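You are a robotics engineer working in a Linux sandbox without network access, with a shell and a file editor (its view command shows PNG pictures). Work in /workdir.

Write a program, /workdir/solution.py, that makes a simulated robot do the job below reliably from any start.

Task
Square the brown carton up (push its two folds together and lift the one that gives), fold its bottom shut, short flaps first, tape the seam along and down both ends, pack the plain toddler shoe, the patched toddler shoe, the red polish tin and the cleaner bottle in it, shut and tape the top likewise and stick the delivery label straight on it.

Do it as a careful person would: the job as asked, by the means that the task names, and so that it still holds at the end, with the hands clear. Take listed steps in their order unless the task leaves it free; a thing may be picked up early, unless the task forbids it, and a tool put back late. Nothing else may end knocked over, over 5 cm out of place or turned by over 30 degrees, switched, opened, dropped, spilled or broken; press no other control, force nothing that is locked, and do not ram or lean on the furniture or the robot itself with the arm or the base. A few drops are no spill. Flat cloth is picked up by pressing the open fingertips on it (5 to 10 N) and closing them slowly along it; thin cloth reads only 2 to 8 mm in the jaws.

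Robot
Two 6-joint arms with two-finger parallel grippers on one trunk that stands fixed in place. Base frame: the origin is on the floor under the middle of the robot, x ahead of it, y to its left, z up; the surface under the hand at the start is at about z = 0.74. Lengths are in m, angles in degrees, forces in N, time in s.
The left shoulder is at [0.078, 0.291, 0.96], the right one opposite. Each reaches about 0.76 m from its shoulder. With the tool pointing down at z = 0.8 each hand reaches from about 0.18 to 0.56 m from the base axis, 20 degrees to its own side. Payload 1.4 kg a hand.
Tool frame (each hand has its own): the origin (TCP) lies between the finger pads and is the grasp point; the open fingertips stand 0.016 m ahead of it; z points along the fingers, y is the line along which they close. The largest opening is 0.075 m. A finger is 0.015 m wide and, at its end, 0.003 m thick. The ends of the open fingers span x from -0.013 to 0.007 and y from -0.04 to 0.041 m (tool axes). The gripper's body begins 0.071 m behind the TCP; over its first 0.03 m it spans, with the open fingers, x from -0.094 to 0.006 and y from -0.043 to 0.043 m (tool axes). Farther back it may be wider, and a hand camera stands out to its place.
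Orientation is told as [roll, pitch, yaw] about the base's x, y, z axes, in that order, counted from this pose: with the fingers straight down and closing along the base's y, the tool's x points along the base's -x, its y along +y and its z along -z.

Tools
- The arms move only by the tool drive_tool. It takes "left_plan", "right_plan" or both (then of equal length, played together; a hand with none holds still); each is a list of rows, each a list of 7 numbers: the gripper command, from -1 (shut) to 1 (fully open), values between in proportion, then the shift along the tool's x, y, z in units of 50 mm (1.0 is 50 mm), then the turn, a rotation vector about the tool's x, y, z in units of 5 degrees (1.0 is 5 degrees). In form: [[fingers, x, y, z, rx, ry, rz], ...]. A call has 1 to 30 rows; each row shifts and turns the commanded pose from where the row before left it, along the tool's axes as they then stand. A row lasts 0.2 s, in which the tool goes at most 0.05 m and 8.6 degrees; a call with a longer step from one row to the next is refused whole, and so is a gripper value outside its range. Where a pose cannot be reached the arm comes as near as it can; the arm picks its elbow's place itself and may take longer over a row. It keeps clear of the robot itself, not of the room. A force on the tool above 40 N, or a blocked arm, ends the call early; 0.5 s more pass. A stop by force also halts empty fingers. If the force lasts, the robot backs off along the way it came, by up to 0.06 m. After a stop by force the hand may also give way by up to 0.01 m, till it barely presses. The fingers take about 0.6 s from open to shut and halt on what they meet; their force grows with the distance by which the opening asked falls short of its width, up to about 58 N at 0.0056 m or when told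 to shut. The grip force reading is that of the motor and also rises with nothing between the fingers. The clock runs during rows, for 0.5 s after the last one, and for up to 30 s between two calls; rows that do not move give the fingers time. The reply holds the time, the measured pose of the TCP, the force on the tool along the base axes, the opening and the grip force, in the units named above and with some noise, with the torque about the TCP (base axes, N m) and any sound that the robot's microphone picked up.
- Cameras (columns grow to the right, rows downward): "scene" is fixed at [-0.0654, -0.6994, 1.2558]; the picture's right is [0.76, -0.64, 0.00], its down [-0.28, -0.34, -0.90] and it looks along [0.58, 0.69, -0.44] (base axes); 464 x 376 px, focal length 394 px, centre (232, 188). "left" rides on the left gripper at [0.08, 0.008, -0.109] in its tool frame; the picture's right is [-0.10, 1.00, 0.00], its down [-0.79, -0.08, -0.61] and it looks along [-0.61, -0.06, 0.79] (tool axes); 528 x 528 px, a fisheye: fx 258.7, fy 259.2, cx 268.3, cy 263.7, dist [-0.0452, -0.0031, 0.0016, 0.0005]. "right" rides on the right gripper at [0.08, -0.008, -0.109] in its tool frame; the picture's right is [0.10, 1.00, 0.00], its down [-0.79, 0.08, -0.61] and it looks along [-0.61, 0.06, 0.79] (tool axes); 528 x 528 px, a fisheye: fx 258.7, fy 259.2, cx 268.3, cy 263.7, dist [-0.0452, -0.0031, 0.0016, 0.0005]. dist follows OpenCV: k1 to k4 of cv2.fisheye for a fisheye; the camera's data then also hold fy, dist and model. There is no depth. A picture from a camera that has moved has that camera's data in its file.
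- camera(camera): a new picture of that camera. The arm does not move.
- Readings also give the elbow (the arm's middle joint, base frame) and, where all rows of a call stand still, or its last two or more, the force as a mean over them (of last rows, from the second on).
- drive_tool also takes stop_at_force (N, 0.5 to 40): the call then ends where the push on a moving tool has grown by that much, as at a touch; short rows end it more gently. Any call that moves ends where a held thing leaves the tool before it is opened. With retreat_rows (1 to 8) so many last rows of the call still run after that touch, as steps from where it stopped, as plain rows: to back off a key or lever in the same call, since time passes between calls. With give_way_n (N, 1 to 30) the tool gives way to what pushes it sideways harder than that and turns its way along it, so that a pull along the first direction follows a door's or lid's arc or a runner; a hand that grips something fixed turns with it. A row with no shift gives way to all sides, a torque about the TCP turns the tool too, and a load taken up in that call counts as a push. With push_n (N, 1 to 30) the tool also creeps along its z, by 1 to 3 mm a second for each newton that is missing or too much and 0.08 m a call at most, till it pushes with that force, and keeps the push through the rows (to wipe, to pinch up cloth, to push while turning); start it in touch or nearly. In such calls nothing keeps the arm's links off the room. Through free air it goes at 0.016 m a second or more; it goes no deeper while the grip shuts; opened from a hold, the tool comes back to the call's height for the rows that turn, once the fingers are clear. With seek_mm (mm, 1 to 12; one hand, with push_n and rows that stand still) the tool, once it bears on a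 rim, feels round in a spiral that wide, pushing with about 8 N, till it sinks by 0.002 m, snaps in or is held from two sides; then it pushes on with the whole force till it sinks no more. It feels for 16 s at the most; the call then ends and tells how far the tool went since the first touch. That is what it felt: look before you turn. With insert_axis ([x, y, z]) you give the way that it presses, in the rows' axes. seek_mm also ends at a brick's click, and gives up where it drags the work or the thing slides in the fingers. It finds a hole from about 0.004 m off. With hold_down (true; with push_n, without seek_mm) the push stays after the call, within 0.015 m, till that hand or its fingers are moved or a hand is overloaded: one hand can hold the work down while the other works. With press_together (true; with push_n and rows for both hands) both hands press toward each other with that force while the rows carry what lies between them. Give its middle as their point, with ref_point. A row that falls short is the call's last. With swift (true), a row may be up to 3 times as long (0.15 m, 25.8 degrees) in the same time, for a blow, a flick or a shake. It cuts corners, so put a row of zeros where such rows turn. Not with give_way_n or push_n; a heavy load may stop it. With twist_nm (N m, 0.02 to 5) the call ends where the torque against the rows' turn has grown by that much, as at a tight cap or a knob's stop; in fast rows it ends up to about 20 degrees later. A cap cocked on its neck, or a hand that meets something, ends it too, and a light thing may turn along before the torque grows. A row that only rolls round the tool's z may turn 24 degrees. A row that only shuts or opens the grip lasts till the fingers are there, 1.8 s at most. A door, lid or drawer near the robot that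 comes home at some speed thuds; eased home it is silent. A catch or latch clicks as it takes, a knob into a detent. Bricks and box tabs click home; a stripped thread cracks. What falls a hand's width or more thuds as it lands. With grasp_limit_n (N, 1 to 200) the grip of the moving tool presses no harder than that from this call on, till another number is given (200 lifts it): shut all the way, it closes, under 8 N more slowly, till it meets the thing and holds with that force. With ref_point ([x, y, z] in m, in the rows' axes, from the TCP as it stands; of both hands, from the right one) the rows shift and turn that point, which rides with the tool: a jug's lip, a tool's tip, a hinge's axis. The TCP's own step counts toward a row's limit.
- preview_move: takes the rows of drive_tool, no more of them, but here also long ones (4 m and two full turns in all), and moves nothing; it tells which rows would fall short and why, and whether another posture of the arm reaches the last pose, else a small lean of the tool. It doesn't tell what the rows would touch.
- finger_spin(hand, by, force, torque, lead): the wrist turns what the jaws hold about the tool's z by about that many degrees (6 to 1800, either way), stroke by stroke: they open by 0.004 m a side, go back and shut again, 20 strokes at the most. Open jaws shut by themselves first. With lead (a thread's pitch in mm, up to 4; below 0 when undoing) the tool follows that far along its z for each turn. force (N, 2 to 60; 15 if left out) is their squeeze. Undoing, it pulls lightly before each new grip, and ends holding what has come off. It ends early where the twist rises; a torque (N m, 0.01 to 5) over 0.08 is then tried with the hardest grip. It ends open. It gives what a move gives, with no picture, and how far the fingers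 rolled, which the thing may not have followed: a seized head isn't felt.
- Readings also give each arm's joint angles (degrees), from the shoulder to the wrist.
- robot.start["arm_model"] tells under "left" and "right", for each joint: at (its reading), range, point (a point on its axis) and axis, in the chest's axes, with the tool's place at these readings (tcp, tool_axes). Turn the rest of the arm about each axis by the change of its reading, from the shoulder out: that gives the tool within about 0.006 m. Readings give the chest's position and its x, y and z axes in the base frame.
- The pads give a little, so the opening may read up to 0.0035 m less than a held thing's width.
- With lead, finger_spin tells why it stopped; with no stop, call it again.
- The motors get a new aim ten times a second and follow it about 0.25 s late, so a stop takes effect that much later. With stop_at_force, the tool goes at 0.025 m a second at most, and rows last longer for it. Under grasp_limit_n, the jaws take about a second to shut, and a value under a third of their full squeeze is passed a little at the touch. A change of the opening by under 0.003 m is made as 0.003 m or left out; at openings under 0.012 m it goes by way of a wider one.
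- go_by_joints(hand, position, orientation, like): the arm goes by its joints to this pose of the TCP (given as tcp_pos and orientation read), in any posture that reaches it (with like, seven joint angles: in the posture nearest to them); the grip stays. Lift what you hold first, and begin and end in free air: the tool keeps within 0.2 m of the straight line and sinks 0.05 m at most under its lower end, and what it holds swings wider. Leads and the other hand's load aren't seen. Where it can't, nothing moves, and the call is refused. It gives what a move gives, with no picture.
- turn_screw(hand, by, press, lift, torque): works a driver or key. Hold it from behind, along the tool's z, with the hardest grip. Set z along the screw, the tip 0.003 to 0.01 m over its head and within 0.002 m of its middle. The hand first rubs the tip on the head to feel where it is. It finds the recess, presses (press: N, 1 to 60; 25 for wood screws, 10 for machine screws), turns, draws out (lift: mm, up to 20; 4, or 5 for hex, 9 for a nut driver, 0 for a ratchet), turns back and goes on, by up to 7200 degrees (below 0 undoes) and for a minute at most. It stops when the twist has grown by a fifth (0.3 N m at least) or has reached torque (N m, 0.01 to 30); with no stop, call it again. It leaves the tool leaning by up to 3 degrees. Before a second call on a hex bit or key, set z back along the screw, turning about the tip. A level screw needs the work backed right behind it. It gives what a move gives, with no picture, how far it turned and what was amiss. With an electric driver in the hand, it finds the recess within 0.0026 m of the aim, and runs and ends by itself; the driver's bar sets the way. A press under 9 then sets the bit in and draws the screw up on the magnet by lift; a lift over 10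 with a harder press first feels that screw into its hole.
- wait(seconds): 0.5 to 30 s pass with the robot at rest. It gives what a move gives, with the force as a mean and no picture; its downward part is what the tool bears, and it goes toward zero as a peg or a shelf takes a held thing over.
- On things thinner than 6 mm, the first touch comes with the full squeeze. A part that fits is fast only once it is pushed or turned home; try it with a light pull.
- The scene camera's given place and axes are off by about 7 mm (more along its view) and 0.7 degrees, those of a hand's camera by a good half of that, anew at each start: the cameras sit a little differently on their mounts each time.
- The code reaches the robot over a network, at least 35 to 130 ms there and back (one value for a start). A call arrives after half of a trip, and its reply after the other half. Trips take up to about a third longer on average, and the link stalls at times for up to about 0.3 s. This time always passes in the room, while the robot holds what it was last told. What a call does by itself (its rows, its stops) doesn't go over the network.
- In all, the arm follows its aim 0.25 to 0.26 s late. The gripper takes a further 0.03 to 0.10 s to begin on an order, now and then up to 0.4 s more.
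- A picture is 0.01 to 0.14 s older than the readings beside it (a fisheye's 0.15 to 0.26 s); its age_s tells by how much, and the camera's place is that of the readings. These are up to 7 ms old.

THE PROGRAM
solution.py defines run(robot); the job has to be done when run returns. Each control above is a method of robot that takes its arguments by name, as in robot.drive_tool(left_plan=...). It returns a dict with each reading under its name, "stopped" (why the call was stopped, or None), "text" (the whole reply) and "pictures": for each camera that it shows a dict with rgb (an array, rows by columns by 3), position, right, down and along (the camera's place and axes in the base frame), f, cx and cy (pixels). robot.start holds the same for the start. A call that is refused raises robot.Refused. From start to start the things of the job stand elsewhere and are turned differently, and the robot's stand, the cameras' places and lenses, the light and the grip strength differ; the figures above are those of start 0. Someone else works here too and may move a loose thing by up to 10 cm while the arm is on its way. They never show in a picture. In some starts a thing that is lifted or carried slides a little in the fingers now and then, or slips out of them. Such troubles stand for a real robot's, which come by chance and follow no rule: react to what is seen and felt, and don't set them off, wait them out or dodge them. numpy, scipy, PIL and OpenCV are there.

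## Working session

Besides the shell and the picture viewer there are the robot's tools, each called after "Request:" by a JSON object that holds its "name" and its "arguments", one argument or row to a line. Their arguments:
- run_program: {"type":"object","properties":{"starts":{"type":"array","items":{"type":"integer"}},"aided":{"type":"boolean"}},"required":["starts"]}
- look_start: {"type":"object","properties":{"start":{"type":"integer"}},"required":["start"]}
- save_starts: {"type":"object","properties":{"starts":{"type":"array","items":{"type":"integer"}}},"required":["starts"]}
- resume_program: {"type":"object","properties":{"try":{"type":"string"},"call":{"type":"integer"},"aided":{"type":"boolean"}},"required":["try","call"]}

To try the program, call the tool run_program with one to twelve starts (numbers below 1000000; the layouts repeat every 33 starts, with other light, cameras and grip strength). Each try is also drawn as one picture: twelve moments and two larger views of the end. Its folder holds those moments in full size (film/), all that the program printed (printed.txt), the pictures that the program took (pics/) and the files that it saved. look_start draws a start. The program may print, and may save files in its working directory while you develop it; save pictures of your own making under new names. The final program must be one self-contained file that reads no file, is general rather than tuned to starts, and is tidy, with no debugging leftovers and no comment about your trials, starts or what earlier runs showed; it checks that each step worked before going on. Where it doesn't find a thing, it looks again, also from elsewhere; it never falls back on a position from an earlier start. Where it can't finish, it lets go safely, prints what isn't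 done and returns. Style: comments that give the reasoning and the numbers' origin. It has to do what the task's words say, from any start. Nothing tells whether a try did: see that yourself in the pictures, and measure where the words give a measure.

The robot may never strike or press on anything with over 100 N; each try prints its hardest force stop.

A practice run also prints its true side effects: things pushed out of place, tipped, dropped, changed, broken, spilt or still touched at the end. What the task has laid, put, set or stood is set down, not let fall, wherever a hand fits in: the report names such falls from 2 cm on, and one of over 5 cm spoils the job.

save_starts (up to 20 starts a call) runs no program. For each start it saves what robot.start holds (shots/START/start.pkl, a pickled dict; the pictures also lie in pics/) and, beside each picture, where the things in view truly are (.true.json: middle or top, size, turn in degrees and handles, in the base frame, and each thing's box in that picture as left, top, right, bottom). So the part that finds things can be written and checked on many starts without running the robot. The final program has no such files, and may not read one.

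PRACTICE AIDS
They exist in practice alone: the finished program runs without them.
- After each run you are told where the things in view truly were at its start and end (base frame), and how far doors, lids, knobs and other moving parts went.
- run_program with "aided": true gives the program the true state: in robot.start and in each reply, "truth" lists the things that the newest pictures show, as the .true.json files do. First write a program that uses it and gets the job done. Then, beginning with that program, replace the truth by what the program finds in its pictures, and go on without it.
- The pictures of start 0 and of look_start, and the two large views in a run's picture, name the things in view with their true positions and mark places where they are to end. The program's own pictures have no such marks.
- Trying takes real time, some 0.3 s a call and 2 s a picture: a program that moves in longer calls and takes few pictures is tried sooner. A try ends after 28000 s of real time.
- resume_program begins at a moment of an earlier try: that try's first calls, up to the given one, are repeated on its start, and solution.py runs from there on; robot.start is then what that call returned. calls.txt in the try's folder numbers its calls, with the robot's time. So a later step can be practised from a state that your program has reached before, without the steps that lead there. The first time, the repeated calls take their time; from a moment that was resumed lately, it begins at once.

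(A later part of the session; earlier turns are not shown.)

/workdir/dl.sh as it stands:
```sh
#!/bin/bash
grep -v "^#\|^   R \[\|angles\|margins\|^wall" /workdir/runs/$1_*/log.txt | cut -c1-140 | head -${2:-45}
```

```bash
cd /workdir && ls && wc -l fin/*.py && grep -n "mend = " fin/*.py && grep -n -B4 -A3 "^LYING_BOTTLE\|^FALLEN" fin/f_see.py
```

```text
__pycache__
ba0.py
ba1.py
ba2.py
build.sh
ctx.sh
dev
dl.sh
dry.py
dryall.sh
dumptrue.py
ed.py
exp_pack.py
fin
fin_107
fin_117
fin_119
fin_128
final.py
fitk.py
go.py
kept.py
last.sh
lay.py
lg.sh
mont.py
o1.py
o10.py
o11.py
o12.py
o13.py
o14.py
o15.py
o16.py
o17.py
o18.py
o19.py
o2.py
o20.py
o21.py
o3.py
o4.py
o5.py
o6.py
o7.py
o8.py
o9.py
off.py
pics
probe
reach.py
runs
shape.py
shots
show.py
solution.py
src
st
start0
sum.sh
surv.py
sv.py
t1.py
t2.py
t3.py
t_body.py
t_body2.py
t_body3.py
t_bot.py
t_cal.py
t_cal2.py
t_cams.py
t_fall.py
t_find.py
t_fit.py
t_gun.py
t_k.py
t_k2.py
t_k3.py
t_lab.py
t_leg.py
t_model.py
t_piv.py
t_rec.py
t_state.py
t_tin.py
t_tint.py
t_top.py
t_true.py
t_x.py
tops.py
unused.py
v
vlib.py
zoom.py
   211 fin/a_kin.py
    29 fin/b_cam.py
    57 fin/c_shape.py
   244 fin/d_rig.py
   103 fin/e_calib.py
   293 fin/f_see.py
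   265 fin/g_scene.py
   295 fin/h_goods.py
   476 fin/i_carton.py
   359 fin/j_seal.py
   115 fin/k_job.py
  2447 total
fin/i_carton.py:177:        mend = drag_gun if gun_ease(scene, at) < 0.4 else topple_gun if edgewise(at) else turn_gun_over if at.r[2, 2] < 0 else None
170-    return fallen(GUN._replace(looks=looks, spot=("red", (0, 0, 0.029), 0.04), sure=0.5, hiding=True), roll, pitch, height)
171-
172-
173-# How things may lie after a fall. The gun: on its plate, the other way up, or on either edge.
174:LYING_BOTTLE = fallen(BOTTLE, 0, 90, 0.019)  # its cap points along -x
175:FALLEN = {"gun": [fallen_gun(*lie) for lie in ((0, 0, 0.029), (180, 4, 0.021), (90, 7, 0.018), (-90, 21, 0.032))],
176-          "bottle": [BOTTLE, LYING_BOTTLE]}
177-
178-
```

```bash
cd /workdir && cat dev/drop.py && cat go.py && cat dryall.sh && cat final.py
```

```text
FRAC = 0.7
_play0 = Rig._play; ONCE = []
def _play(s, aims, o):
    if not DRY and not ONCE and SPY.scene.held["right"] and "right" in aims and len(aims["right"]) > 15 and np.linalg.norm(aims["right"][-1].p - aims["right"][0].p) > 0.15:
        ONCE.append(1); _play0(s, {"right": aims["right"][:int(FRAC * len(aims["right"]))]}, o)
        s.goal["right"] = s.pose("right"); s.fingers(rows=3, right=0.05); s.wait(1)
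        log("DROPPED at", s.goal["right"].p); raise Trouble("dropped on purpose")
    return _play0(s, aims, o)
Rig._play = _play
# go.py [run call] [until=N] [halt=0] [dry=0] [end=file]: build the development program, and dry-run it when it resumes
import sys,glob,pickle,subprocess
opt=dict(a.split('=') for a in sys.argv[1:] if '=' in a); pos=[a for a in sys.argv[1:] if '=' not in a]; R=None
if pos:
    run=sorted(glob.glob('runs/'+pos[0]+'*'))[0]; S=pickle.load(open(run+'/states.pkl','rb'))
    R=[v for v in S.values() if v[1]==int(pos[1])][int(opt.get('nth',0))]; print(run,'call',R[0])
src=''.join(open(f).read() for f in sorted(glob.glob('fin/[a-z]_*.py')))+open('dev/spy.py').read()
if 'end' in opt: src+=open(opt['end']).read()
src+='UNTIL = %s\nHALT = %s\nRESUME = %r\n'%(opt.get('until',-1),opt.get('halt',1),R)
open('solution.py','w').write(src); compile(src,'solution.py','exec')
if R and opt.get('dry','1')=='1': subprocess.run('python3 dry.py',shell=True)
#!/bin/bash
cd /workdir; ls ${@:-st/*.pkl} | xargs -P2 -n1 python3 dry.py | sort -n | cut -c1-230
# final.py: builds the tidy solution.py from fin/ (development lines taken out)
import glob,re,ast,sys
lines=''.join(open(f).read() for f in sorted(glob.glob('/workdir/fin/[a-z]_*.py'))).split('\n')
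src='\n'.join(l for l in lines if not l.rstrip().endswith('# dev') and not re.match(r'\s*log\(',l))
compile(src,'solution.py','exec')
for w in ('log(','watch(','keep(','peek(','compare(','true_box','tips(','SPY','truth'):
    for l in src.split('\n'):
        if re.search(r'(?<![\w.])'+re.escape(w),l): print('LEFT OVER',l)
open(sys.argv[1] if len(sys.argv)>1 else '/workdir/solution.py','w').write(src); print(len(src.split('\n')),'lines')
```

```bash
cd /workdir && cat fin/i_carton.py
```

```text
# Where the work is done: x, y and turn, and how far from the table's edge and right end it has to be at least. These
# places lie where both arms reach; they were found by a search over the arms' joint ranges.
SQUARING = (0.425, -0.285, -93, 0.07, 0.51)
FIRST_STAND = (0.385, -0.18, 108, 0.10)
SEALING = (0.42, -0.11, None, 0.11)
TIPPING = (0.30, -0.15, 88, 0.02)
PACKING = (0.39, -0.29, 98, 0.10)
RELAY = (0.42, -0.06, 45, 0.06)
BOTTLE_REST = (0.4, 0.08, 0, 0.08)
GUN_REST = (0.32, -0.66, 25)
# In the flat carton's frame: its left fold, the crease at which the lower short wall begins, and its right fold.
LEFT_FOLD, LOWER_CREASE, RIGHT_FOLD = vec(-0.205, 0, 0), vec(0.035, 0, 0), vec(0.205, 0, 0)
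TIP_EDGE = FINGERTIP + vec(0, 0.003, 0)  # of the shut right fingers, on their left side


def sliding(start, end):
    return [start.toward(end, share) for share in np.linspace(0, 1, 6)]


def fold_axes(lean, ahead):
    """In the flat carton's frame: the back of the shut fingers toward a fold, pointing to the right by `lean`."""
    return rot(vec(0, 1, 0), -lean) @ leaning(90, ahead)


def backstop(flat, ahead, out=0.0, up=0.0, lean=35):
    """The left fingertips on the table at the left fold; they lean away, so that the rising wall has room."""
    return flat @ tipped(LEFT_FOLD + vec(-out, 0, up + 0.0017), fold_axes(lean, ahead))


def backstop_lean(scene, flat, *but):
    return best((0, 10, 20, -10, 30), lambda k: scene.rig.ease("left", [backstop(flat, k, 0.014, up) for up in (0.004, 0.06)], 0, "carton", *but),
                "reach the left fold")


def work_room(scene):
    """The room that the carton's squaring and sealing take, as balls."""
    flat = scene.spot(*SQUARING)
    poses = [backstop(flat, backstop_lean(scene, flat, "gun", *GOODS), 0.014, up) for up in (0, 0.06)]
    blocks = [(at @ Pose((0, 0, 0.007)), vec(0.207, 0.141, 0.007)) for at in sliding(level(*scene.places["carton"]), flat)[1:]]
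    blocks += [(flat @ Pose(LEFT_FOLD, rot(vec(0, 1, 0), -135)) @ Pose((0.085, 0, 0)), vec(0.085, 0.141, 0.012)),  # the over-folded wall
               (flat @ Pose(RIGHT_FOLD + vec(0.03, 0, 0.05)), vec(0.025, 0.07, 0.05))]  # the right fingers
    blocks += [(scene.spot(*spot) @ Pose((0, 0, 0.02)), vec(0.14, 0.105, 0.02)) for spot in (FIRST_STAND, SEALING, PACKING)]
    return np.vstack([hand_balls("left", pose, 0) for pose in poses] + [block_balls(*block) for block in blocks])


def in_the_way(name, at, room, gap):
    return min(gap_to_block(room, *block) for block in bulk_blocks(THINGS[name], at)) < gap


def edgewise(at):
    return abs(at.r[2, 2]) < 0.9


def toppling(scene, at):
    """The ease with which the hand can tilt a gun that stands on edge, and its poses. Toward the plate is tried first."""
    rig, blocks = scene.rig, bulk_blocks(GUN, at)
    holds = {1: at.at(ROLL) + 0.036 * UP, 2: at.at((0.233, -0.034, 0.028))}  # on these blocks: its roll and its nose

    def tilting(way, part, lean, end):
        foot = level(*at.at(ROLL)[:2], 0).p + 0.027 * way
        pinch = tipped(holds[part], leaning(heading(at.r[:, 0]) + end, lean), PAD)
        poses = [Pose(foot, rot(cross(UP, way), angle)) @ Pose(-foot) @ pinch for angle in (0, 18, 36, 55)]
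        return [pinch.shifted(-0.06 * pinch.r[:, 2]), *poses, poses[-1].shifted(-0.06 * poses[-1].r[:, 2])]

    def merit(how):
        (way, part, *_), poses = how, tilting(*how)
        ease = rig.ease("right", poses, 0.075, "gun") / 0.6
        if ease > 0:
            balls = np.vstack([hand_balls("right", pose, 0.075) for pose in poses[:2]])
            ease = min(ease, *(gap_to_block(balls, *block) / 0.01 for i, block in enumerate(blocks) if i != part),
                       *(1 + 50 * rig.room(bulk_balls(GUN, at.shifted(by * way)), "table", "gun") for by in (0.04, 0.08)))
        return ease

    ease, how = easiest(itertools.product((-at.r[:, 2], at.r[:, 2]), holds, (0, 20, 35, 48, 60, 72, -20, -35, -48), (0, 180)), merit)
    return ease, how and tilting(*how)


def topple_gun(scene, at):
    """A push only slides a gun that stands on edge. So the jaws tilt it by 55 degrees, from where it sinks on to its side."""
    rig, poses = scene.rig, toppling(scene, at)[1]
    rig.fingers(right=0.075)
    rig.travel("right", poses[0])
    rig.settle("right")
    rig.move(speed=0.04, rest=1, right=poses[1])
    rig.fingers(rows=6, force=30, right=0)
    rig.move(speed=0.04, spin=20, right=poses[2:-1])
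    rig.fingers(rows=4, right=0.075)
    rig.move(speed=0.04, right=poses[-1])


def drag_gun(scene, at):
    """Draws the gun, under fingertips that press on its roll with 12 N, to the nearest place where the hand can take it."""
    rig, top = scene.rig, at.at(ROLL) + 0.055 * UP if edgewise(at) else at.at((0.125, 0.015, 0.029)) + 0.029 * UP

    def merit(by):
        room = [rig.room(bulk_balls(GUN, at.shifted(share * by)), "table", "gun") for share in (0, 0.33, 0.67, 1)]
        return (min(room) >= min(room[0], 0.01) and room[-1] > 0.02 and scene.on_table(drum(*(at.at(ROLL) + by)[:2], 0.05, (0,))).all()
                and gun_ease(scene, at.shifted(by)))

    def stroke(lean, swing):
        start, push = tipped(top, leaning(heading(top - arm_base("right")) + swing, lean), EDGE_END), 6 * unit(by) - 12 * UP
        return [start.shifted(0.04 * UP), start, start.pressing(-12 * UP), start.shifted(0.2 * by).pressing(push),
                start.shifted(by).pressing(push), start.shifted(by), start.shifted(by + 0.04 * UP)]

    by = best((to.p - TABLE_Z * UP for to in places_near(level(0, 0, 0), 0.24, 0.03, (0,)) if to.p[:2].any()), merit, "draw the gun near")
    poses = stroke(*best(itertools.product((33, 25, 40, 46), (0, 30, -30)), lambda how: rig.ease("right", stroke(*how), 0, "gun"), "reach the gun"))
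    rig.fingers(right=0)
    rig.travel("right", poses[0])
    rig.settle("right")
    rig.move(speed=0.04, right=poses[1:])


def raised(at, angle):
    """The gun with its handle lifted, so that it stands on its nose at an angle."""
    nose = min(at.at(cuboid((0.2475,), (0,), (0.004, 0.054))), key=lambda corner: corner[2])
    turn = rot(cross(UP, at.r[:, 0]), angle + math.degrees(math.asin(at.r[2, 0])))
    return Pose((*nose[:2], TABLE_Z), turn) @ Pose(-nose) @ at if angle else at


def raising(scene, at, ramps=(0, 180), highs=(15, 30, 0, 45, -15)):
    """The ease with which the hand can raise the gun to 60 degrees, and how: its poses, the way that its ramp faces,
    and by how much it points toward the nose at the top."""
    def arc(ramp, high, low):
        return [tipped(raised(at, angle).at((-0.01, 0, 0.024)),
                       leaning(heading(at.r[:, 0]) + ramp, (low + (high - low) * angle / 60) * cs(ramp)[0]), PAD) for angle in (0, 15, 30, 45, 60)]

    def merit(way):
        return scene.rig.ease("right", [way[-1].shifted(0.02 * UP), way[2], way[0], clear_of(way[0])], 0.06, "gun") / 0.6

    return easiest(((arc(*how), *how[:2]) for how in itertools.product(ramps, highs, (0, 20, -20, 35, 48))), lambda option: merit(option[0]))


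def turn_gun_over(scene, at):
    """The gun lies plate up. In a pinch of 14 N it swings between the pads: so it is raised on its nose,
    gripped hard to be tilted past the upright, and let down the other way up."""
    rig, plans = scene.rig, []
    places = [to for to in places_near(level(*GUN_REST), 0.2, 0.05, range(-120, 121, 20)) if fits(scene, "gun", to, 0.015)]

    def choose(at):
        up, ramp, high = best([raising(scene, at)], lambda plan: plan[0], "raise the gun")[1]
        to = best(places, lambda to: raising(scene, to, (180 - ramp,), (60 - high,))[0], "lay the gun down")
        plans.append((at, up, to, raising(scene, to, (180 - ramp,), (60 - high,))[1][0]))
        return GUN_CARRY._replace(pose=at.inverse() @ up[0], force=14)

    take(scene, "right", "gun", choose)
    at, up, to, down = plans[-1]
    rig.load["right"] = Load(weight=2.3)  # its nose bears the rest
    rig.move(speed=0.06, rest=2, right=up[1:])
    rig.fingers(rows=6, right=0)
    note_held(scene, "right", "gun", GUN_CARRY._replace(pose=raised(at, 60).inverse() @ up[-1]))
    rig.move(speed=0.06, right=up[-1].shifted(0.02 * UP))
    rig.travel("right", down[-1].shifted(0.02 * UP), speed=0.1)
    rig.load["right"] = Load(weight=2.3)
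    rig.move(speed=0.03, rest=2, right=down[-1])
    rig.fingers(rows=6, force=14, right=0)
    rig.move(speed=0.06, rest=2, right=down[-2::-1])
    scene.put("gun", (*to.p[:2], heading(to.r[:, 0])))
    release(scene, "right", 0.06)
    rig.move(speed=0.08, right=clear_of(down[0]))


def gun_ease(scene, at):
    """How well the hand can take the gun as it lies: on edge, plate up or on its plate."""
    if edgewise(at):
        return toppling(scene, at)[0]
    if at.r[2, 2] < 0:
        return raising(scene, at)[0]
    return easiest(all_grips("gun"), lambda grip: grip_ease(scene, "right", "gun", at, grip))[0]


def right_gun(scene):
    """After a fall: finds the gun, and gets it back on to its plate and into reach."""
    for _ in range(8):
        at = scene.known("gun", "right")
        mend = drag_gun if gun_ease(scene, at) < 0.4 else topple_gun if edgewise(at) else turn_gun_over if at.r[2, 2] < 0 else None
        if mend is None:
            return
        scene.rig.park("left")
        try:
            mend(scene, at)
        finally:
            scene.dropped.add("gun")
    raise Trouble("the gun does not get back on to its plate")


def put_gun_down(scene):
    if scene.held["right"]:
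        set_down(scene, "right", scene.rest)
    with contextlib.suppress(Trouble):  # if it has fallen, the arms had better know where it lies
        scene.known("gun", "right")


def put_gun_aside(scene):
    """The gun has to be out of the carton's room, and to lie so that the hand can take it for taping."""
    def suits(at, slack):
        return (grip_ease(scene, "right", "gun", at, GUN_WORK) > 0.6 + 15 * slack and not in_the_way("gun", at, scene.room, 0.012 + slack)
                and fits(scene, "gun", at, 0.008 + slack))

    if scene.home is None:
        scene.room = work_room(scene)
        scene.home = scene.rest = scene.at("gun")
    put_gun_down(scene)
    right_gun(scene)
    if not suits(scene.at("gun"), 0):
        places = (at for slack in (0.014, 0.005) for at in places_near(level(*GUN_REST), 0.18, 0.02, range(-30, 31, 10)) if suits(at, slack))
        carry(scene, "right", "gun", list(itertools.islice(places, 10)))
    scene.rest = scene.at("gun")


def put_goods_aside(scene):
    scene.rig.park("right")
    for name in GOODS:
        at = scene.known(name, "left")
        if in_the_way(name, at, scene.room, 0.012):
            turns = range(-90, 91, 30) if "shoe" in name else (0,)
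            places = (to for to in places_near(level(*scene.places[name]), 0.4, 0.025, turns) if math.dist(to.p[:2], arm_base("left")[:2]) < 0.56
                      and fits(scene, name, to, 0.03) and not in_the_way(name, to, scene.room, 0.025))
            bring(scene, name, list(itertools.islice(places, 40)))
    scene.rig.park(*HANDS)


def slide_flat(scene):
    """Drags the flat carton to its place under both hands' fingertips; only the pads' corners have any friction."""
    rig, to = scene.rig, scene.spot(*SQUARING)
    for leans in ((33, 25, 40, 48), (33, 25, 40, 48), (25, 33, 40, 48), (20, 28, 40, 48)):  # from about 45 on, the pads lift off
        flat = scene.locate("carton", "right")
        if np.linalg.norm(flat.p - to.p) < 0.015 and abs(heading(to.r.T @ flat.r[:, 0])) < 5:
            return
        way = sliding(flat, to)

        def finger(h, at, up=0.0, push=vec(0, 0, 0), how=None):
            lean, swing = how or hold[h]
            place = at.at((-0.155, 0, 0.009 + up) if h == "left" else (0.12, 0, 0.011 + up))
            return tipped(place, leaning(heading(place - arm_base(h)) - SIDE[h] * swing, lean), EDGE_END).pressing(push)

        def merit(h, how):
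            # Steep fingers that point the way they go would wedge themselves against the friction of 0.4.
            along = finger(h, flat, how=how).r[:, 2]
            free = math.sqrt(1 - along[2] ** 2) + 0.4 * along[2] * unit(along * vec(1, 1, 0)) @ ahead[h]
            return min(free / 0.4, rig.ease(h, [finger(h, at, how=how) for at in way], 0, "carton"))

        ahead = {h: unit(finger(h, to, how=(0, 0)).p - finger(h, flat, how=(0, 0)).p) for h in HANDS}
        hold = {h: best(itertools.product(leans, (0, 40, -40, 80)), functools.partial(merit, h), "reach the flat carton") for h in HANDS}
        rig.fingers(left=0, right=0)
        rig.approach(**{h: finger(h, flat, 0.04) for h in HANDS})
        rig.settle(*HANDS)
        rig.move(speed=0.05, **{h: [finger(h, flat), finger(h, flat, 0, -6 * UP)] for h in HANDS})
        # The soft wrists trail by the drag, some 3 N each, so they are led by that.
        rig.move(speed=0.04, rest=2, **{h: [finger(h, at, 0, 2.5 * ahead[h] - 6 * UP) for at in way[1:]] for h in HANDS})
        rig.move(speed=0.06, **{h: [finger(h, to), finger(h, to, 0.05)] for h in HANDS})
        scene.put("carton", (*to.p[:2], heading(to.r[:, 0])))
        rig.park("left")
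    raise Trouble("the flat carton does not follow the fingers")


def feel_table(rig, hand):
    """Tells the slanting fingertips, 12 mm above the table, to go 4 mm into it: some 15 N. Returns by how much its
    height was misjudged. A stop on force would not do, for the joints' friction sets that off in free air."""
    start = rig.goal[hand]
    rig.move(speed=0.012, rest=1, **{hand: start.shifted(-0.016 * UP)})
    off = rig.pose(hand).at(FINGERTIP)[2] - start.at(FINGERTIP)[2] + 0.012
    rig.move(speed=0.05, rest=1, **{hand: start})
    log("   table", hand, round(off, 4))
    return np.clip(off, -0.003, 0.003)


def square_up(scene):
    """The left fingertips back the left fold; the right ones push the right fold toward it and lift it."""
    rig, flat = scene.rig, level(*scene.places["carton"])
    ahead = backstop_lean(scene, flat)
    # The wall clears the left hand up to 60 degrees more than that leans. Below about 100 degrees the creases'
    # spring can make the carton slide if the hand leaves, so it leans as far as there is room for.
    last = 60 + best((52, 46, 40, 35), lambda k: 2 * rig.ease("left", [backstop(flat, ahead, 0, 0.004, k)], 0, "carton"), "back the left fold")

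    def fold(angle):
        """The right fold's crease when the walls stand at an angle, and the line to it from the left fold."""
        place = LOWER_CREASE + 2 * SHORT * vec(cs(angle)[0], 0, cs(angle)[1])
        return place + found, unit(place - LEFT_FOLD)

    def on_edge(angle, push=0.0, out=0.0):
        """The fingertips' edge, for they alone have friction, on that crease."""
        place, line = fold(angle)
        r = fold_axes(np.interp(angle, (50, 75), (-25, -10)), 4)
        return (flat @ tipped(place + out * line, r, TIP_EDGE)).pressing(-push * flat.r @ line)

    def on_corner(angle, push=0.0, out=0.0):
        """The fingers' slippery back on the raised fold, 20 mm from their tips; it tapers by 12 degrees. At first it
        pushes toward the left fold, later so steeply that the table's friction alone holds the carton."""
        place, line = fold(angle)
        slope = max(math.degrees(math.asin(line[2])), np.interp(angle, (60, 92, 115, 135), (0, 63, 63, 55)))
        r = fold_axes(slope - 12, np.interp(angle, (20, 80), (4, 18)))
        away = vec(cs(slope)[0], 0, cs(slope)[1])
        return (flat @ tipped(place + (0.011 + out) * away + 0.02 * r[:, 2], r)).pressing(-push * flat.r @ away)

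    def behind(angle=0.0, push=0.0, out=0.0, up=-0.003):
        lean = np.interp(angle, (75, last), (35, last - 60))
        return backstop(flat, ahead, out, up + off["left"], lean).pressing(0.6 * push * flat.r[:, 0])

    def squeeze(finger, *steps):
        """Returns how far apart the two hands' fingertips are then."""
        rig.move(speed=0.035, rest=3, right=[finger(*step) for step in steps], left=[behind(*step) for step in steps])
        watch(steps[-1], round(np.linalg.norm(rig.pose("right").at(FINGERTIP) - rig.pose("left").at(FINGERTIP)), 3))  # dev
        return np.linalg.norm(rig.pose("right").at(FINGERTIP) - rig.pose("left").at(FINGERTIP))

    rig.fingers(left=0, right=0)
    beside = {"left": backstop(flat, ahead, 0.014, 0.012), "right": flat @ tipped(RIGHT_FOLD + vec(0.02, 0, 0.0133), fold_axes(-25, 4))}
    rig.approach(**{h: beside[h].shifted(0.04 * UP) for h in HANDS})
    rig.move(speed=0.06, **beside)
    rig.settle(*HANDS)
    off = {h: feel_table(rig, h) for h in HANDS}
    rig.move(speed=0.03, left=[behind(out=0.014), behind()])
    # The push has a lever only within 2.5 mm of the crease, which lies 10 mm above the table. The soft wrist
    # lets the tips sink as they meet the fold, so the height is corrected by where they have got to.
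    found = (0.008 + off["right"]) * UP
    for _ in range(6):
        rig.move(speed=0.025, rest=1, right=[on_edge(2, 0, 0.006), on_edge(2, 0, -0.018)])
        x, _, z = flat.local(rig.pose("right").at(TIP_EDGE)) - off["right"] * UP
        log("   edge", round(x, 4), round(z, 4))
        if abs(z - 0.01) < 0.0012:
            break
        rig.move(speed=0.04, right=on_edge(2, 0, 0.006))
        found = found + (0.01 - z) * UP
    # Once the carton is off the table, its weight no longer holds it flat, and the folds give at about 12 N.
    rig.move(speed=0.03, right=on_edge(12, 1, -0.018))
    found = vec(x - RIGHT_FOLD[0], 0, 0.004 + off["right"])
    if squeeze(on_edge, (12, 5)) < 0.395:
        raise Trouble("the fingertips have slipped off a fold")
    if abs(squeeze(on_edge, (14, 17), (16, 17), (25, 13), (40, 8), (55, 5), (72, 3)) - 0.34) > 0.018:
        raise Trouble("the fold has not risen with the fingers")
    # That leaves the fold some 5 cm high, for a better hold. The creases keep only about 0.6 of a fold, so the
    # wall is then taken on to its stop at 135 degrees.
    rig.move(speed=0.05, left=behind(), right=[on_edge(65), on_edge(50, 0, 0.01), on_edge(35, 0, 0.03), on_edge(20, 0, 0.035), on_corner(11, 0, 0.025)])
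    watch("back")  # dev
    squeeze(on_corner, (11, 0), (20, 6), (35, 5), (50, 4), (60, 3), (76, 2), (84, 2), (92, 2), (last, 2))
    rig.move(speed=0.08, left=[behind(last, 0, 0.04, 0.03), behind(0, 0, 0.11, 0.16)])
    watch(95)  # dev
    rig.move(speed=0.04, rest=2, right=[on_corner(angle, 1.5) for angle in np.linspace(last, 135, 4)] + [on_corner(139, 3)])
    watch(141)  # dev
    rig.wait(12)  # the creases creep, which is worth 15 degrees
    rig.move(speed=0.05, right=[on_corner(angle) for angle in (135, 115, 105, 92)] + [on_corner(88, 0, 0.015), on_corner(88, 0, 0.04)])
    watch("end")  # dev
    middle = flat.at((LEFT_FOLD + LOWER_CREASE) / 2)
    scene.set_carton(Carton((*middle[:2], heading(-flat.r[:, 0])), True, OPEN, OPEN))
    rig.park("left")
    if abs(scene.locate_carton("right", shear_step=4).shear) > 20:
        raise Trouble("the carton has not stayed square")


def on_the_way(before, after):
    """The carton in either posture, at several places between the two."""
    return [carton.at(before.place + share * (after.place - before.place) + (x, 0, 0))
            for carton in (before, after) for share in (0, 0.5, 1) for x in (-0.06, 0, 0.06)]


def stand_up(scene, spot):
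    """Stands the lying carton on its far end: the right hand pinches the upper flap at the near end and lifts it."""
    rig, carton, to = scene.rig, scene.carton, scene.spot(*spot)
    if not carton.lying:  # it has dropped on to its feet
        return shift(scene, spot)
    standing = Carton((*to.p[:2], heading(to.r[:, 0])), False, carton.lower, carton.upper)
    tube = Pose(carton.walls().p, rot_z(carton.place[2] - 90))  # x runs away from the robot
    edge = vec(carton.below, 0, -OUTSIDE[1])  # that it rolls on
    start, end = Pose(tube.at(edge), tube.r), to @ Pose((0, OUTSIDE[1], 0), rot_z(-90))

    def pinch(skew, angle, share=1.0, lift=0.0, bend=0.0):
        at = start.toward(end, share).shifted(lift * UP) @ Pose((0, 0, 0), rot(vec(0, 1, 0), angle)) @ Pose(-edge)
        jaws = Pose((0.014 - FLAP, 0, 0), tool_axes(vec(cs(skew)[0], cs(skew)[1], 0), vec(0, -1, 0)))
        bent, straight = (at @ Pose((-WALL, 0, SHORT + 0.002), rot(vec(0, 1, 0), b)) @ jaws for b in (bend, 0))
        return bent if 0 < angle < 70 else Pose(straight.p, bent.r)

    # It hangs from the flap at 56 degrees, and is carried so. The flap's bend, which springs back, spares the wrist.
    way = ((0, 0, 0, 15), (8, 0, 0, 15), (25, 0.2, 0, 15), (42, 0.55, 0.005, 10), (56, 0.9, 0.015, 3), (56, 1, 0.015, 0),
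           (58, 1, 0, 0), (70, 1, 0, -4), (80, 1, 0, -9), (90, 1, 0, -18))

    def merit(skew):
        return 0.5 + margin("right", pinch(skew, *way[0]) @ Pose((0, 0, -0.045)), *(pinch(skew, *step) for step in way)) / 12

    skew = best((-8, 0, 8, -16, 16, 24, -24, 32, 40), merit, "stand the carton up")
    way, away = [pinch(skew, *step) for step in way], pinch(skew, 90, 1, 0, -32) @ Pose((0, 0, -0.045))
    rig.fingers(right=0.05)
    rig.travel("right", way[0] @ Pose((0, 0, -0.045)))
    rig.settle("right")
    rig.move(speed=0.06, right=way[0])
    rig.fingers(rows=4, right=0)
    check_flap(rig)
    rig.load["right"], scene.outcomes = Load(weight=1.3), on_the_way(carton, standing)
    rig.move(speed=0.08, spin=25, rest=1, right=way[1:-2])
    rig.load["right"] = NO_LOAD
    rig.fingers(right=0.012)  # past its balance it settles by itself, between loose fingers
    rig.move(speed=0.06, spin=25, rest=1, right=way[-2:])
    rig.fingers(right=0.04)
    rig.move(speed=0.08, right=away)
    scene.set_carton(standing)
    scene.outcomes = []
    scene.locate_carton("right", shear_step=3 * (carton.lower == OPEN))


def check_flap(rig):
    if not 0.001 < rig.opening("right") < 0.008:
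        raise Trouble("the flap is not between the fingers")


def shift(scene, spot, slack=0.012):
    """Moves the standing carton by its near long flap, unless its middle and its turn are within the slack of the spot."""
    rig, to = scene.rig, scene.spot(*spot)
    for _ in range(3):
        carton = scene.carton
        box = carton.frame()
        if np.linalg.norm(box.p - to.p) < slack and abs(heading(to.r.T @ box.r[:, 0])) < slack / 0.003:
            return

        def pinch(at, lean, up=0.0):
            # Higher up, the wrist can't point straight down.
            return at @ Pose((0, SHORT + 0.001, carton.height() - 0.023 + up), rot(vec(1, 0, 0), -250 * up) @ leaning(180, lean))

        lean = best((0, 10, 20, 30, -10, 40), lambda k: 0.5 + margin("right", pinch(box, k), pinch(to, k)) / 10,
                    "reach the near flap")
        rig.fingers(right=0.05)
        rig.travel("right", pinch(box, lean, 0.05))
        rig.move(speed=0.08, right=pinch(box, lean))
        rig.settle("right")
        rig.fingers(rows=4, right=0)
        check_flap(rig)
        rig.move(speed=0.05, spin=20, right=[pinch(at, lean, 0.005) for at in sliding(box, to)])
        rig.settle("right")
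        rig.move(speed=0.05, right=pinch(to, lean))
        rig.fingers(right=0.04)
        rig.move(speed=0.08, right=pinch(to, lean, 0.05))
        scene.set_carton(carton.at((*to.p[:2], heading(to.r[:, 0]))))
        scene.locate_carton("right")


def tip_over(scene):
    """Lays the standing carton down, its open end toward the robot.

    Each hand's pads straddle an end wall's upper edge near the front, and make a pivot that it swings on.
    """
    rig, carton, edge = scene.rig, scene.locate_carton("right"), scene.spot(*TIPPING)
    if carton.lying:  # it has dropped that way
        return
    lying = Carton((*edge.at((0, -carton.below - 0.008, 0))[:2], heading(edge.r[:, 0])), True, SHUT, OPEN)
    far, high = OUTSIDE[1] + 0.066, carton.height() - 0.022  # the pivot, from the edge that the carton rolls on

    def pivot(angle):
        # Lifted, it hangs at 58 degrees; till then it is free to be carried to where it is to lie.
        c, s = cs(max(angle, 50))
        at = (carton.frame() @ Pose((0, 0.066, 0))).toward(edge @ Pose((0, far * c - high * s, 0)), min(angle / 45, 1))
        return at.shifted((high * cs(angle)[0] + far * cs(angle)[1] + np.interp(angle, (0, 45, 55), (0, 0.008, 0))) * UP)

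    def pad(h, at, ahead, gap=0.0, push=0.0):
        inward = -SIDE[h] * at.r[:, 0]
        along = inward * (0.85 if h == "left" else 0.75) - UP - at.r[:, 1] * ahead
        r = rot_z(-0.35 * (heading(at.r[:, 0]) - 90)) @ tool_axes(along, at.r[:, 1])
        corner = max((vec(x, -0.0375 * np.sign(r[:, 1] @ inward), 0.016) for x in (-0.008, 0.001)), key=lambda c: r @ c @ inward)
        return tipped(at.p - inward * (OUTSIDE[0] + gap), r, corner).pressing(push * inward)

    way = [pivot(angle) for angle in (0, 10, 20, 30, 40, 45, 50, 55, 62, 70, 80, 90)]
    ahead = {h: best(options, lambda k: 0.3 + margin(h, *(pad(h, at, k) for at in way)) / 10, "reach the carton's ends")
             for h, options in (("left", (0.25, 0.5, 0.75, 0.0)), ("right", (1.0, 0.75, 1.25, 0.5)))}
    rig.fingers(left=0.075, right=0.075)
    rig.approach(**{h: pad(h, way[0], ahead[h], 0.025).shifted(0.015 * UP) for h in HANDS})
    rig.move(speed=0.05, **{h: pad(h, way[0], ahead[h], 0.015) for h in HANDS})
    rig.settle(*HANDS)
    rig.move(speed=0.03, rest=2, **{h: [pad(h, way[0], ahead[h], 0, push) for push in (0, 8)] for h in HANDS})
    scene.outcomes = on_the_way(carton, lying)
    rig.heard.clear()
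    rig.move(speed=0.05, spin=25, rest=2, **{h: [pad(h, at, ahead[h], 0, 8) for at in way[1:]] for h in HANDS})
    rig.move(speed=0.04, **{h: [pad(h, way[-1], ahead[h]), pad(h, way[-1], ahead[h], 0.03).shifted(0.015 * UP)] for h in HANDS})
    if "thud" in rig.heard:
        raise Trouble("the carton has slipped from between the hands")
    scene.set_carton(lying)
    scene.outcomes = []
    rig.park("left")
    scene.locate_carton("right")
```

```bash
cd /workdir && python3 go.py 126_start1008 10 halt=0 until=11 dry=0 end=dev/drop.py
```

```text
runs/126_start1008 call 202
```

Request:
{"name": "resume_program", "arguments": {
  "try": "126_start1008",
  "call": 202,
  "aided": true
}}

```text
start 1008: the program ran to its end; ended at 749 s after 200 calls; force stops 0; side effects: parcel gun is still touched; picture: runs/136_start1008/film.png
truly, at the start (base frame, m): plain toddler shoe middle [0.353, 0.265, 0.761], turned -72.0 degrees; brown carton inside top [0.356, -0.065, 0.828], turned -109.0 degrees; patched toddler shoe middle [0.306, 0.121, 0.761], turned 101.0 degrees; red polish tin middle [0.634, -0.025, 0.752], turned -35.0 degrees; cleaner bottle middle [0.467, 0.374, 0.784], turned -106.0 degrees; delivery label middle [0.528, 0.2, 0.815], turned -84.0 degrees; brown carton front bottom flap middle [0.31, -0.049, 0.742], turned to 0.0 degrees (shut 90.0, open 0.0); brown carton left bottom flap middle [0.325, -0.017, 0.749], turned to 0.0 degrees (shut 90.0, open 0.0); brown carton back bottom flap middle [0.255, -0.21, 0.752], turned to 0.0 degrees (shut 90.0, open 0.0); brown carton right bottom flap middle [0.247, -0.245, 0.745], turned to -0.0 degrees (shut 90.0, open 0.0); brown carton left wall middle [0.415, -0.048, 0.749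], turned to 2.0 degrees (shut 90.0, open 0.0); brown carton back wall middle [0.348, -0.242, 0.752], turned to 178.0 degrees (shut 90.0, open 0.0); brown carton right wall middle [0.337, -0.275, 0.745], turned to 2.0 degrees (shut 90.0, open 0.0); label feeder middle [0.554, 0.203, 0.777], turned -84.0 degrees; brown carton front top flap middle [0.497, -0.113, 0.742], turned to 0.0 degrees (shut 90.0, open 0.0); brown carton left top flap middle [0.505, -0.079, 0.749], turned to 0.0 degrees (shut 90.0, open 0.0)
truly, at the end (base frame, m): brown carton middle [0.386, -0.177, 0.881], turned -46.0 degrees; plain toddler shoe middle [0.353, 0.265, 0.761], turned -72.0 degrees; brown carton inside top [0.448, -0.117, 0.931], turned -46.0 degrees; patched toddler shoe middle [0.306, 0.121, 0.761], turned 101.0 degrees; red polish tin middle [0.634, -0.025, 0.752], turned -35.0 degrees; cleaner bottle middle [0.467, 0.374, 0.784], turned -106.0 degrees; delivery label middle [0.528, 0.2, 0.815], turned -84.0 degrees; red tape gun middle [0.294, 0.048, 1.034], turned -45.0 degrees; brown carton left bottom flap middle [0.392, -0.057, 0.931], turned to 92.5 degrees (shut 90.0, open 0.0); brown carton left wall middle [0.361, -0.027, 0.881], turned to 92.1 degrees (shut 90.0, open 0.0); brown carton back bottom flap middle [0.475, -0.082, 0.937], turned to 90.3 degrees (shut 90.0, open 0.0); brown carton front bottom flap middle [0.417, -0.147, 0.937], turned to 90.2 degrees (shut 90.0, open 0.0); brown carton left top flap middle [0.361, -0.027, 0.787], turned to 0.0 degrees (shut 90.0, open 0.0); brown carton back wall middle [0.506, -0.052, 0.881], turned to 87.9 degrees (shut 90.0, open 0.0); brown carton right bottom flap middle [0.5, -0.172, 0.933], turned to 90.2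 degrees (shut 90.0, open 0.0); brown carton front top flap middle [0.386, -0.177, 0.783], turned to 1.0 degrees (shut 90.0, open 0.0)
truly, parts that move: brown carton front bottom flap turns from 90 (shut) to 0 (open) degrees: 0 at the start, -1.9 to 90.3 on the way, 90.2 at the end; brown carton left bottom flap turns from 90 (shut) to 0 (open) degrees: 0 at the start, 0 to 151.9 on the way, 92.5 at the end; brown carton back bottom flap turns from 90 (shut) to 0 (open) degrees: 0 at the start, -9.9 to 90.3 on the way, 90.3 at the end; brown carton right bottom flap turns from 90 (shut) to 0 (open) degrees: -0 at the start, -0 to 147.5 on the way, 90.2 at the end; brown carton left wall turns from 90 (shut) to 0 (open) degrees: 2 at the start, 2 to 135 on the way, 92.1 at the end; brown carton back wall turns from 90 (shut) to 0 (open) degrees: 178 at the start, 45 to 178 on the way, 87.9 at the end; brown carton right wall turns from 90 (shut) to 0 (open) degrees: 2 at the start, 2 to 135 on the way, 92.1 at the end; brown carton front top flap turns from 90 (shut) to 0 (open) degrees: 0 at the start, -1.1 to 1.3 on the way, 1 at the end
Trying to tape the bottom: dropped on purpose
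```

```bash
cd /workdir && ./dl.sh 136 | cut -c1-200 | tail -60
```

```text
== 10 tape the bottom  call 202 t378 cpu1
   search gun 0.257 -0.723 35 off -8 -3 0 q0.75 
   best grip the gun  1
   search gun 0.262 -0.720 35 off -3 -0 0 q0.88 
DROPPED at [ 0.5888 -0.4631  1.0647]
TROUBLE  dropped on purpose | _play < move < travel < tape
   carton 0.431 -0.110 132 off -8 -1 0 shear 0 q1.00
== 8 have the tape gun ready  call 232 t425 cpu3
   search gun 0.638 -0.610 120 off 13 17 8 tilt 90 q0.51 [ 0.4 -0.9  0. ]
   MOVED red tape gun [-41. -36.  -1.] tilt 143
   MOVED red tape gun [ -8.  -2. -18.] tilt 176
   search gun 0.538 -0.675 110 off -21 -2 -6 tilt 174 q0.77 [ 0.1  0.  -1. ]
   best draw the gun near [-0.03  0.06  0.  ] 1.01
   best reach the gun (33, 0) 1
   MOVED red tape gun [-31.  61.   0.] tilt 176
   search gun 0.508 -0.616 111 off -17 -1 -4 tilt 176 q0.73 [ 0.1  0.  -1. ]
   search gun 0.508 -0.617 112 off -17 -2 -3 tilt 176 q0.78 [ 0.1  0.  -1. ]
   best raise the gun  1.18
   best lay the gun down  1.54
   search gun 0.512 -0.609 113 off -13 6 -2 tilt 176 q0.61 [ 0.1  0.  -1. ]
   search gun 0.318 -0.669 25 off -5 -0 0 q0.78 
   search gun 0.317 -0.670 26 off -6 -1 1 q0.80 
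   best carry the gun  1
   search gun 0.320 -0.669 26 off -3 -0 1 q0.87 
== 9 fold the long bottom flaps  call 307 t601 cpu53
   carton 0.439 -0.114 135 off -9 0 1 shear 2 q0.99
== 10 tape the bottom  call 346 t644 cpu54
   search gun 0.258 -0.725 35 off -5 -1 0 q0.76 
   best grip the gun  1
   search gun 0.258 -0.724 35 off -5 0 0 q0.87 
   gun in hand [0.001 3.   ] q0.92
   tape 4 11 {'rip': 17, 'snap': 1} True wall [-8, 80, 141] y179 t90
== 11 put the tape gun aside again  call 402 t749 cpu56
```

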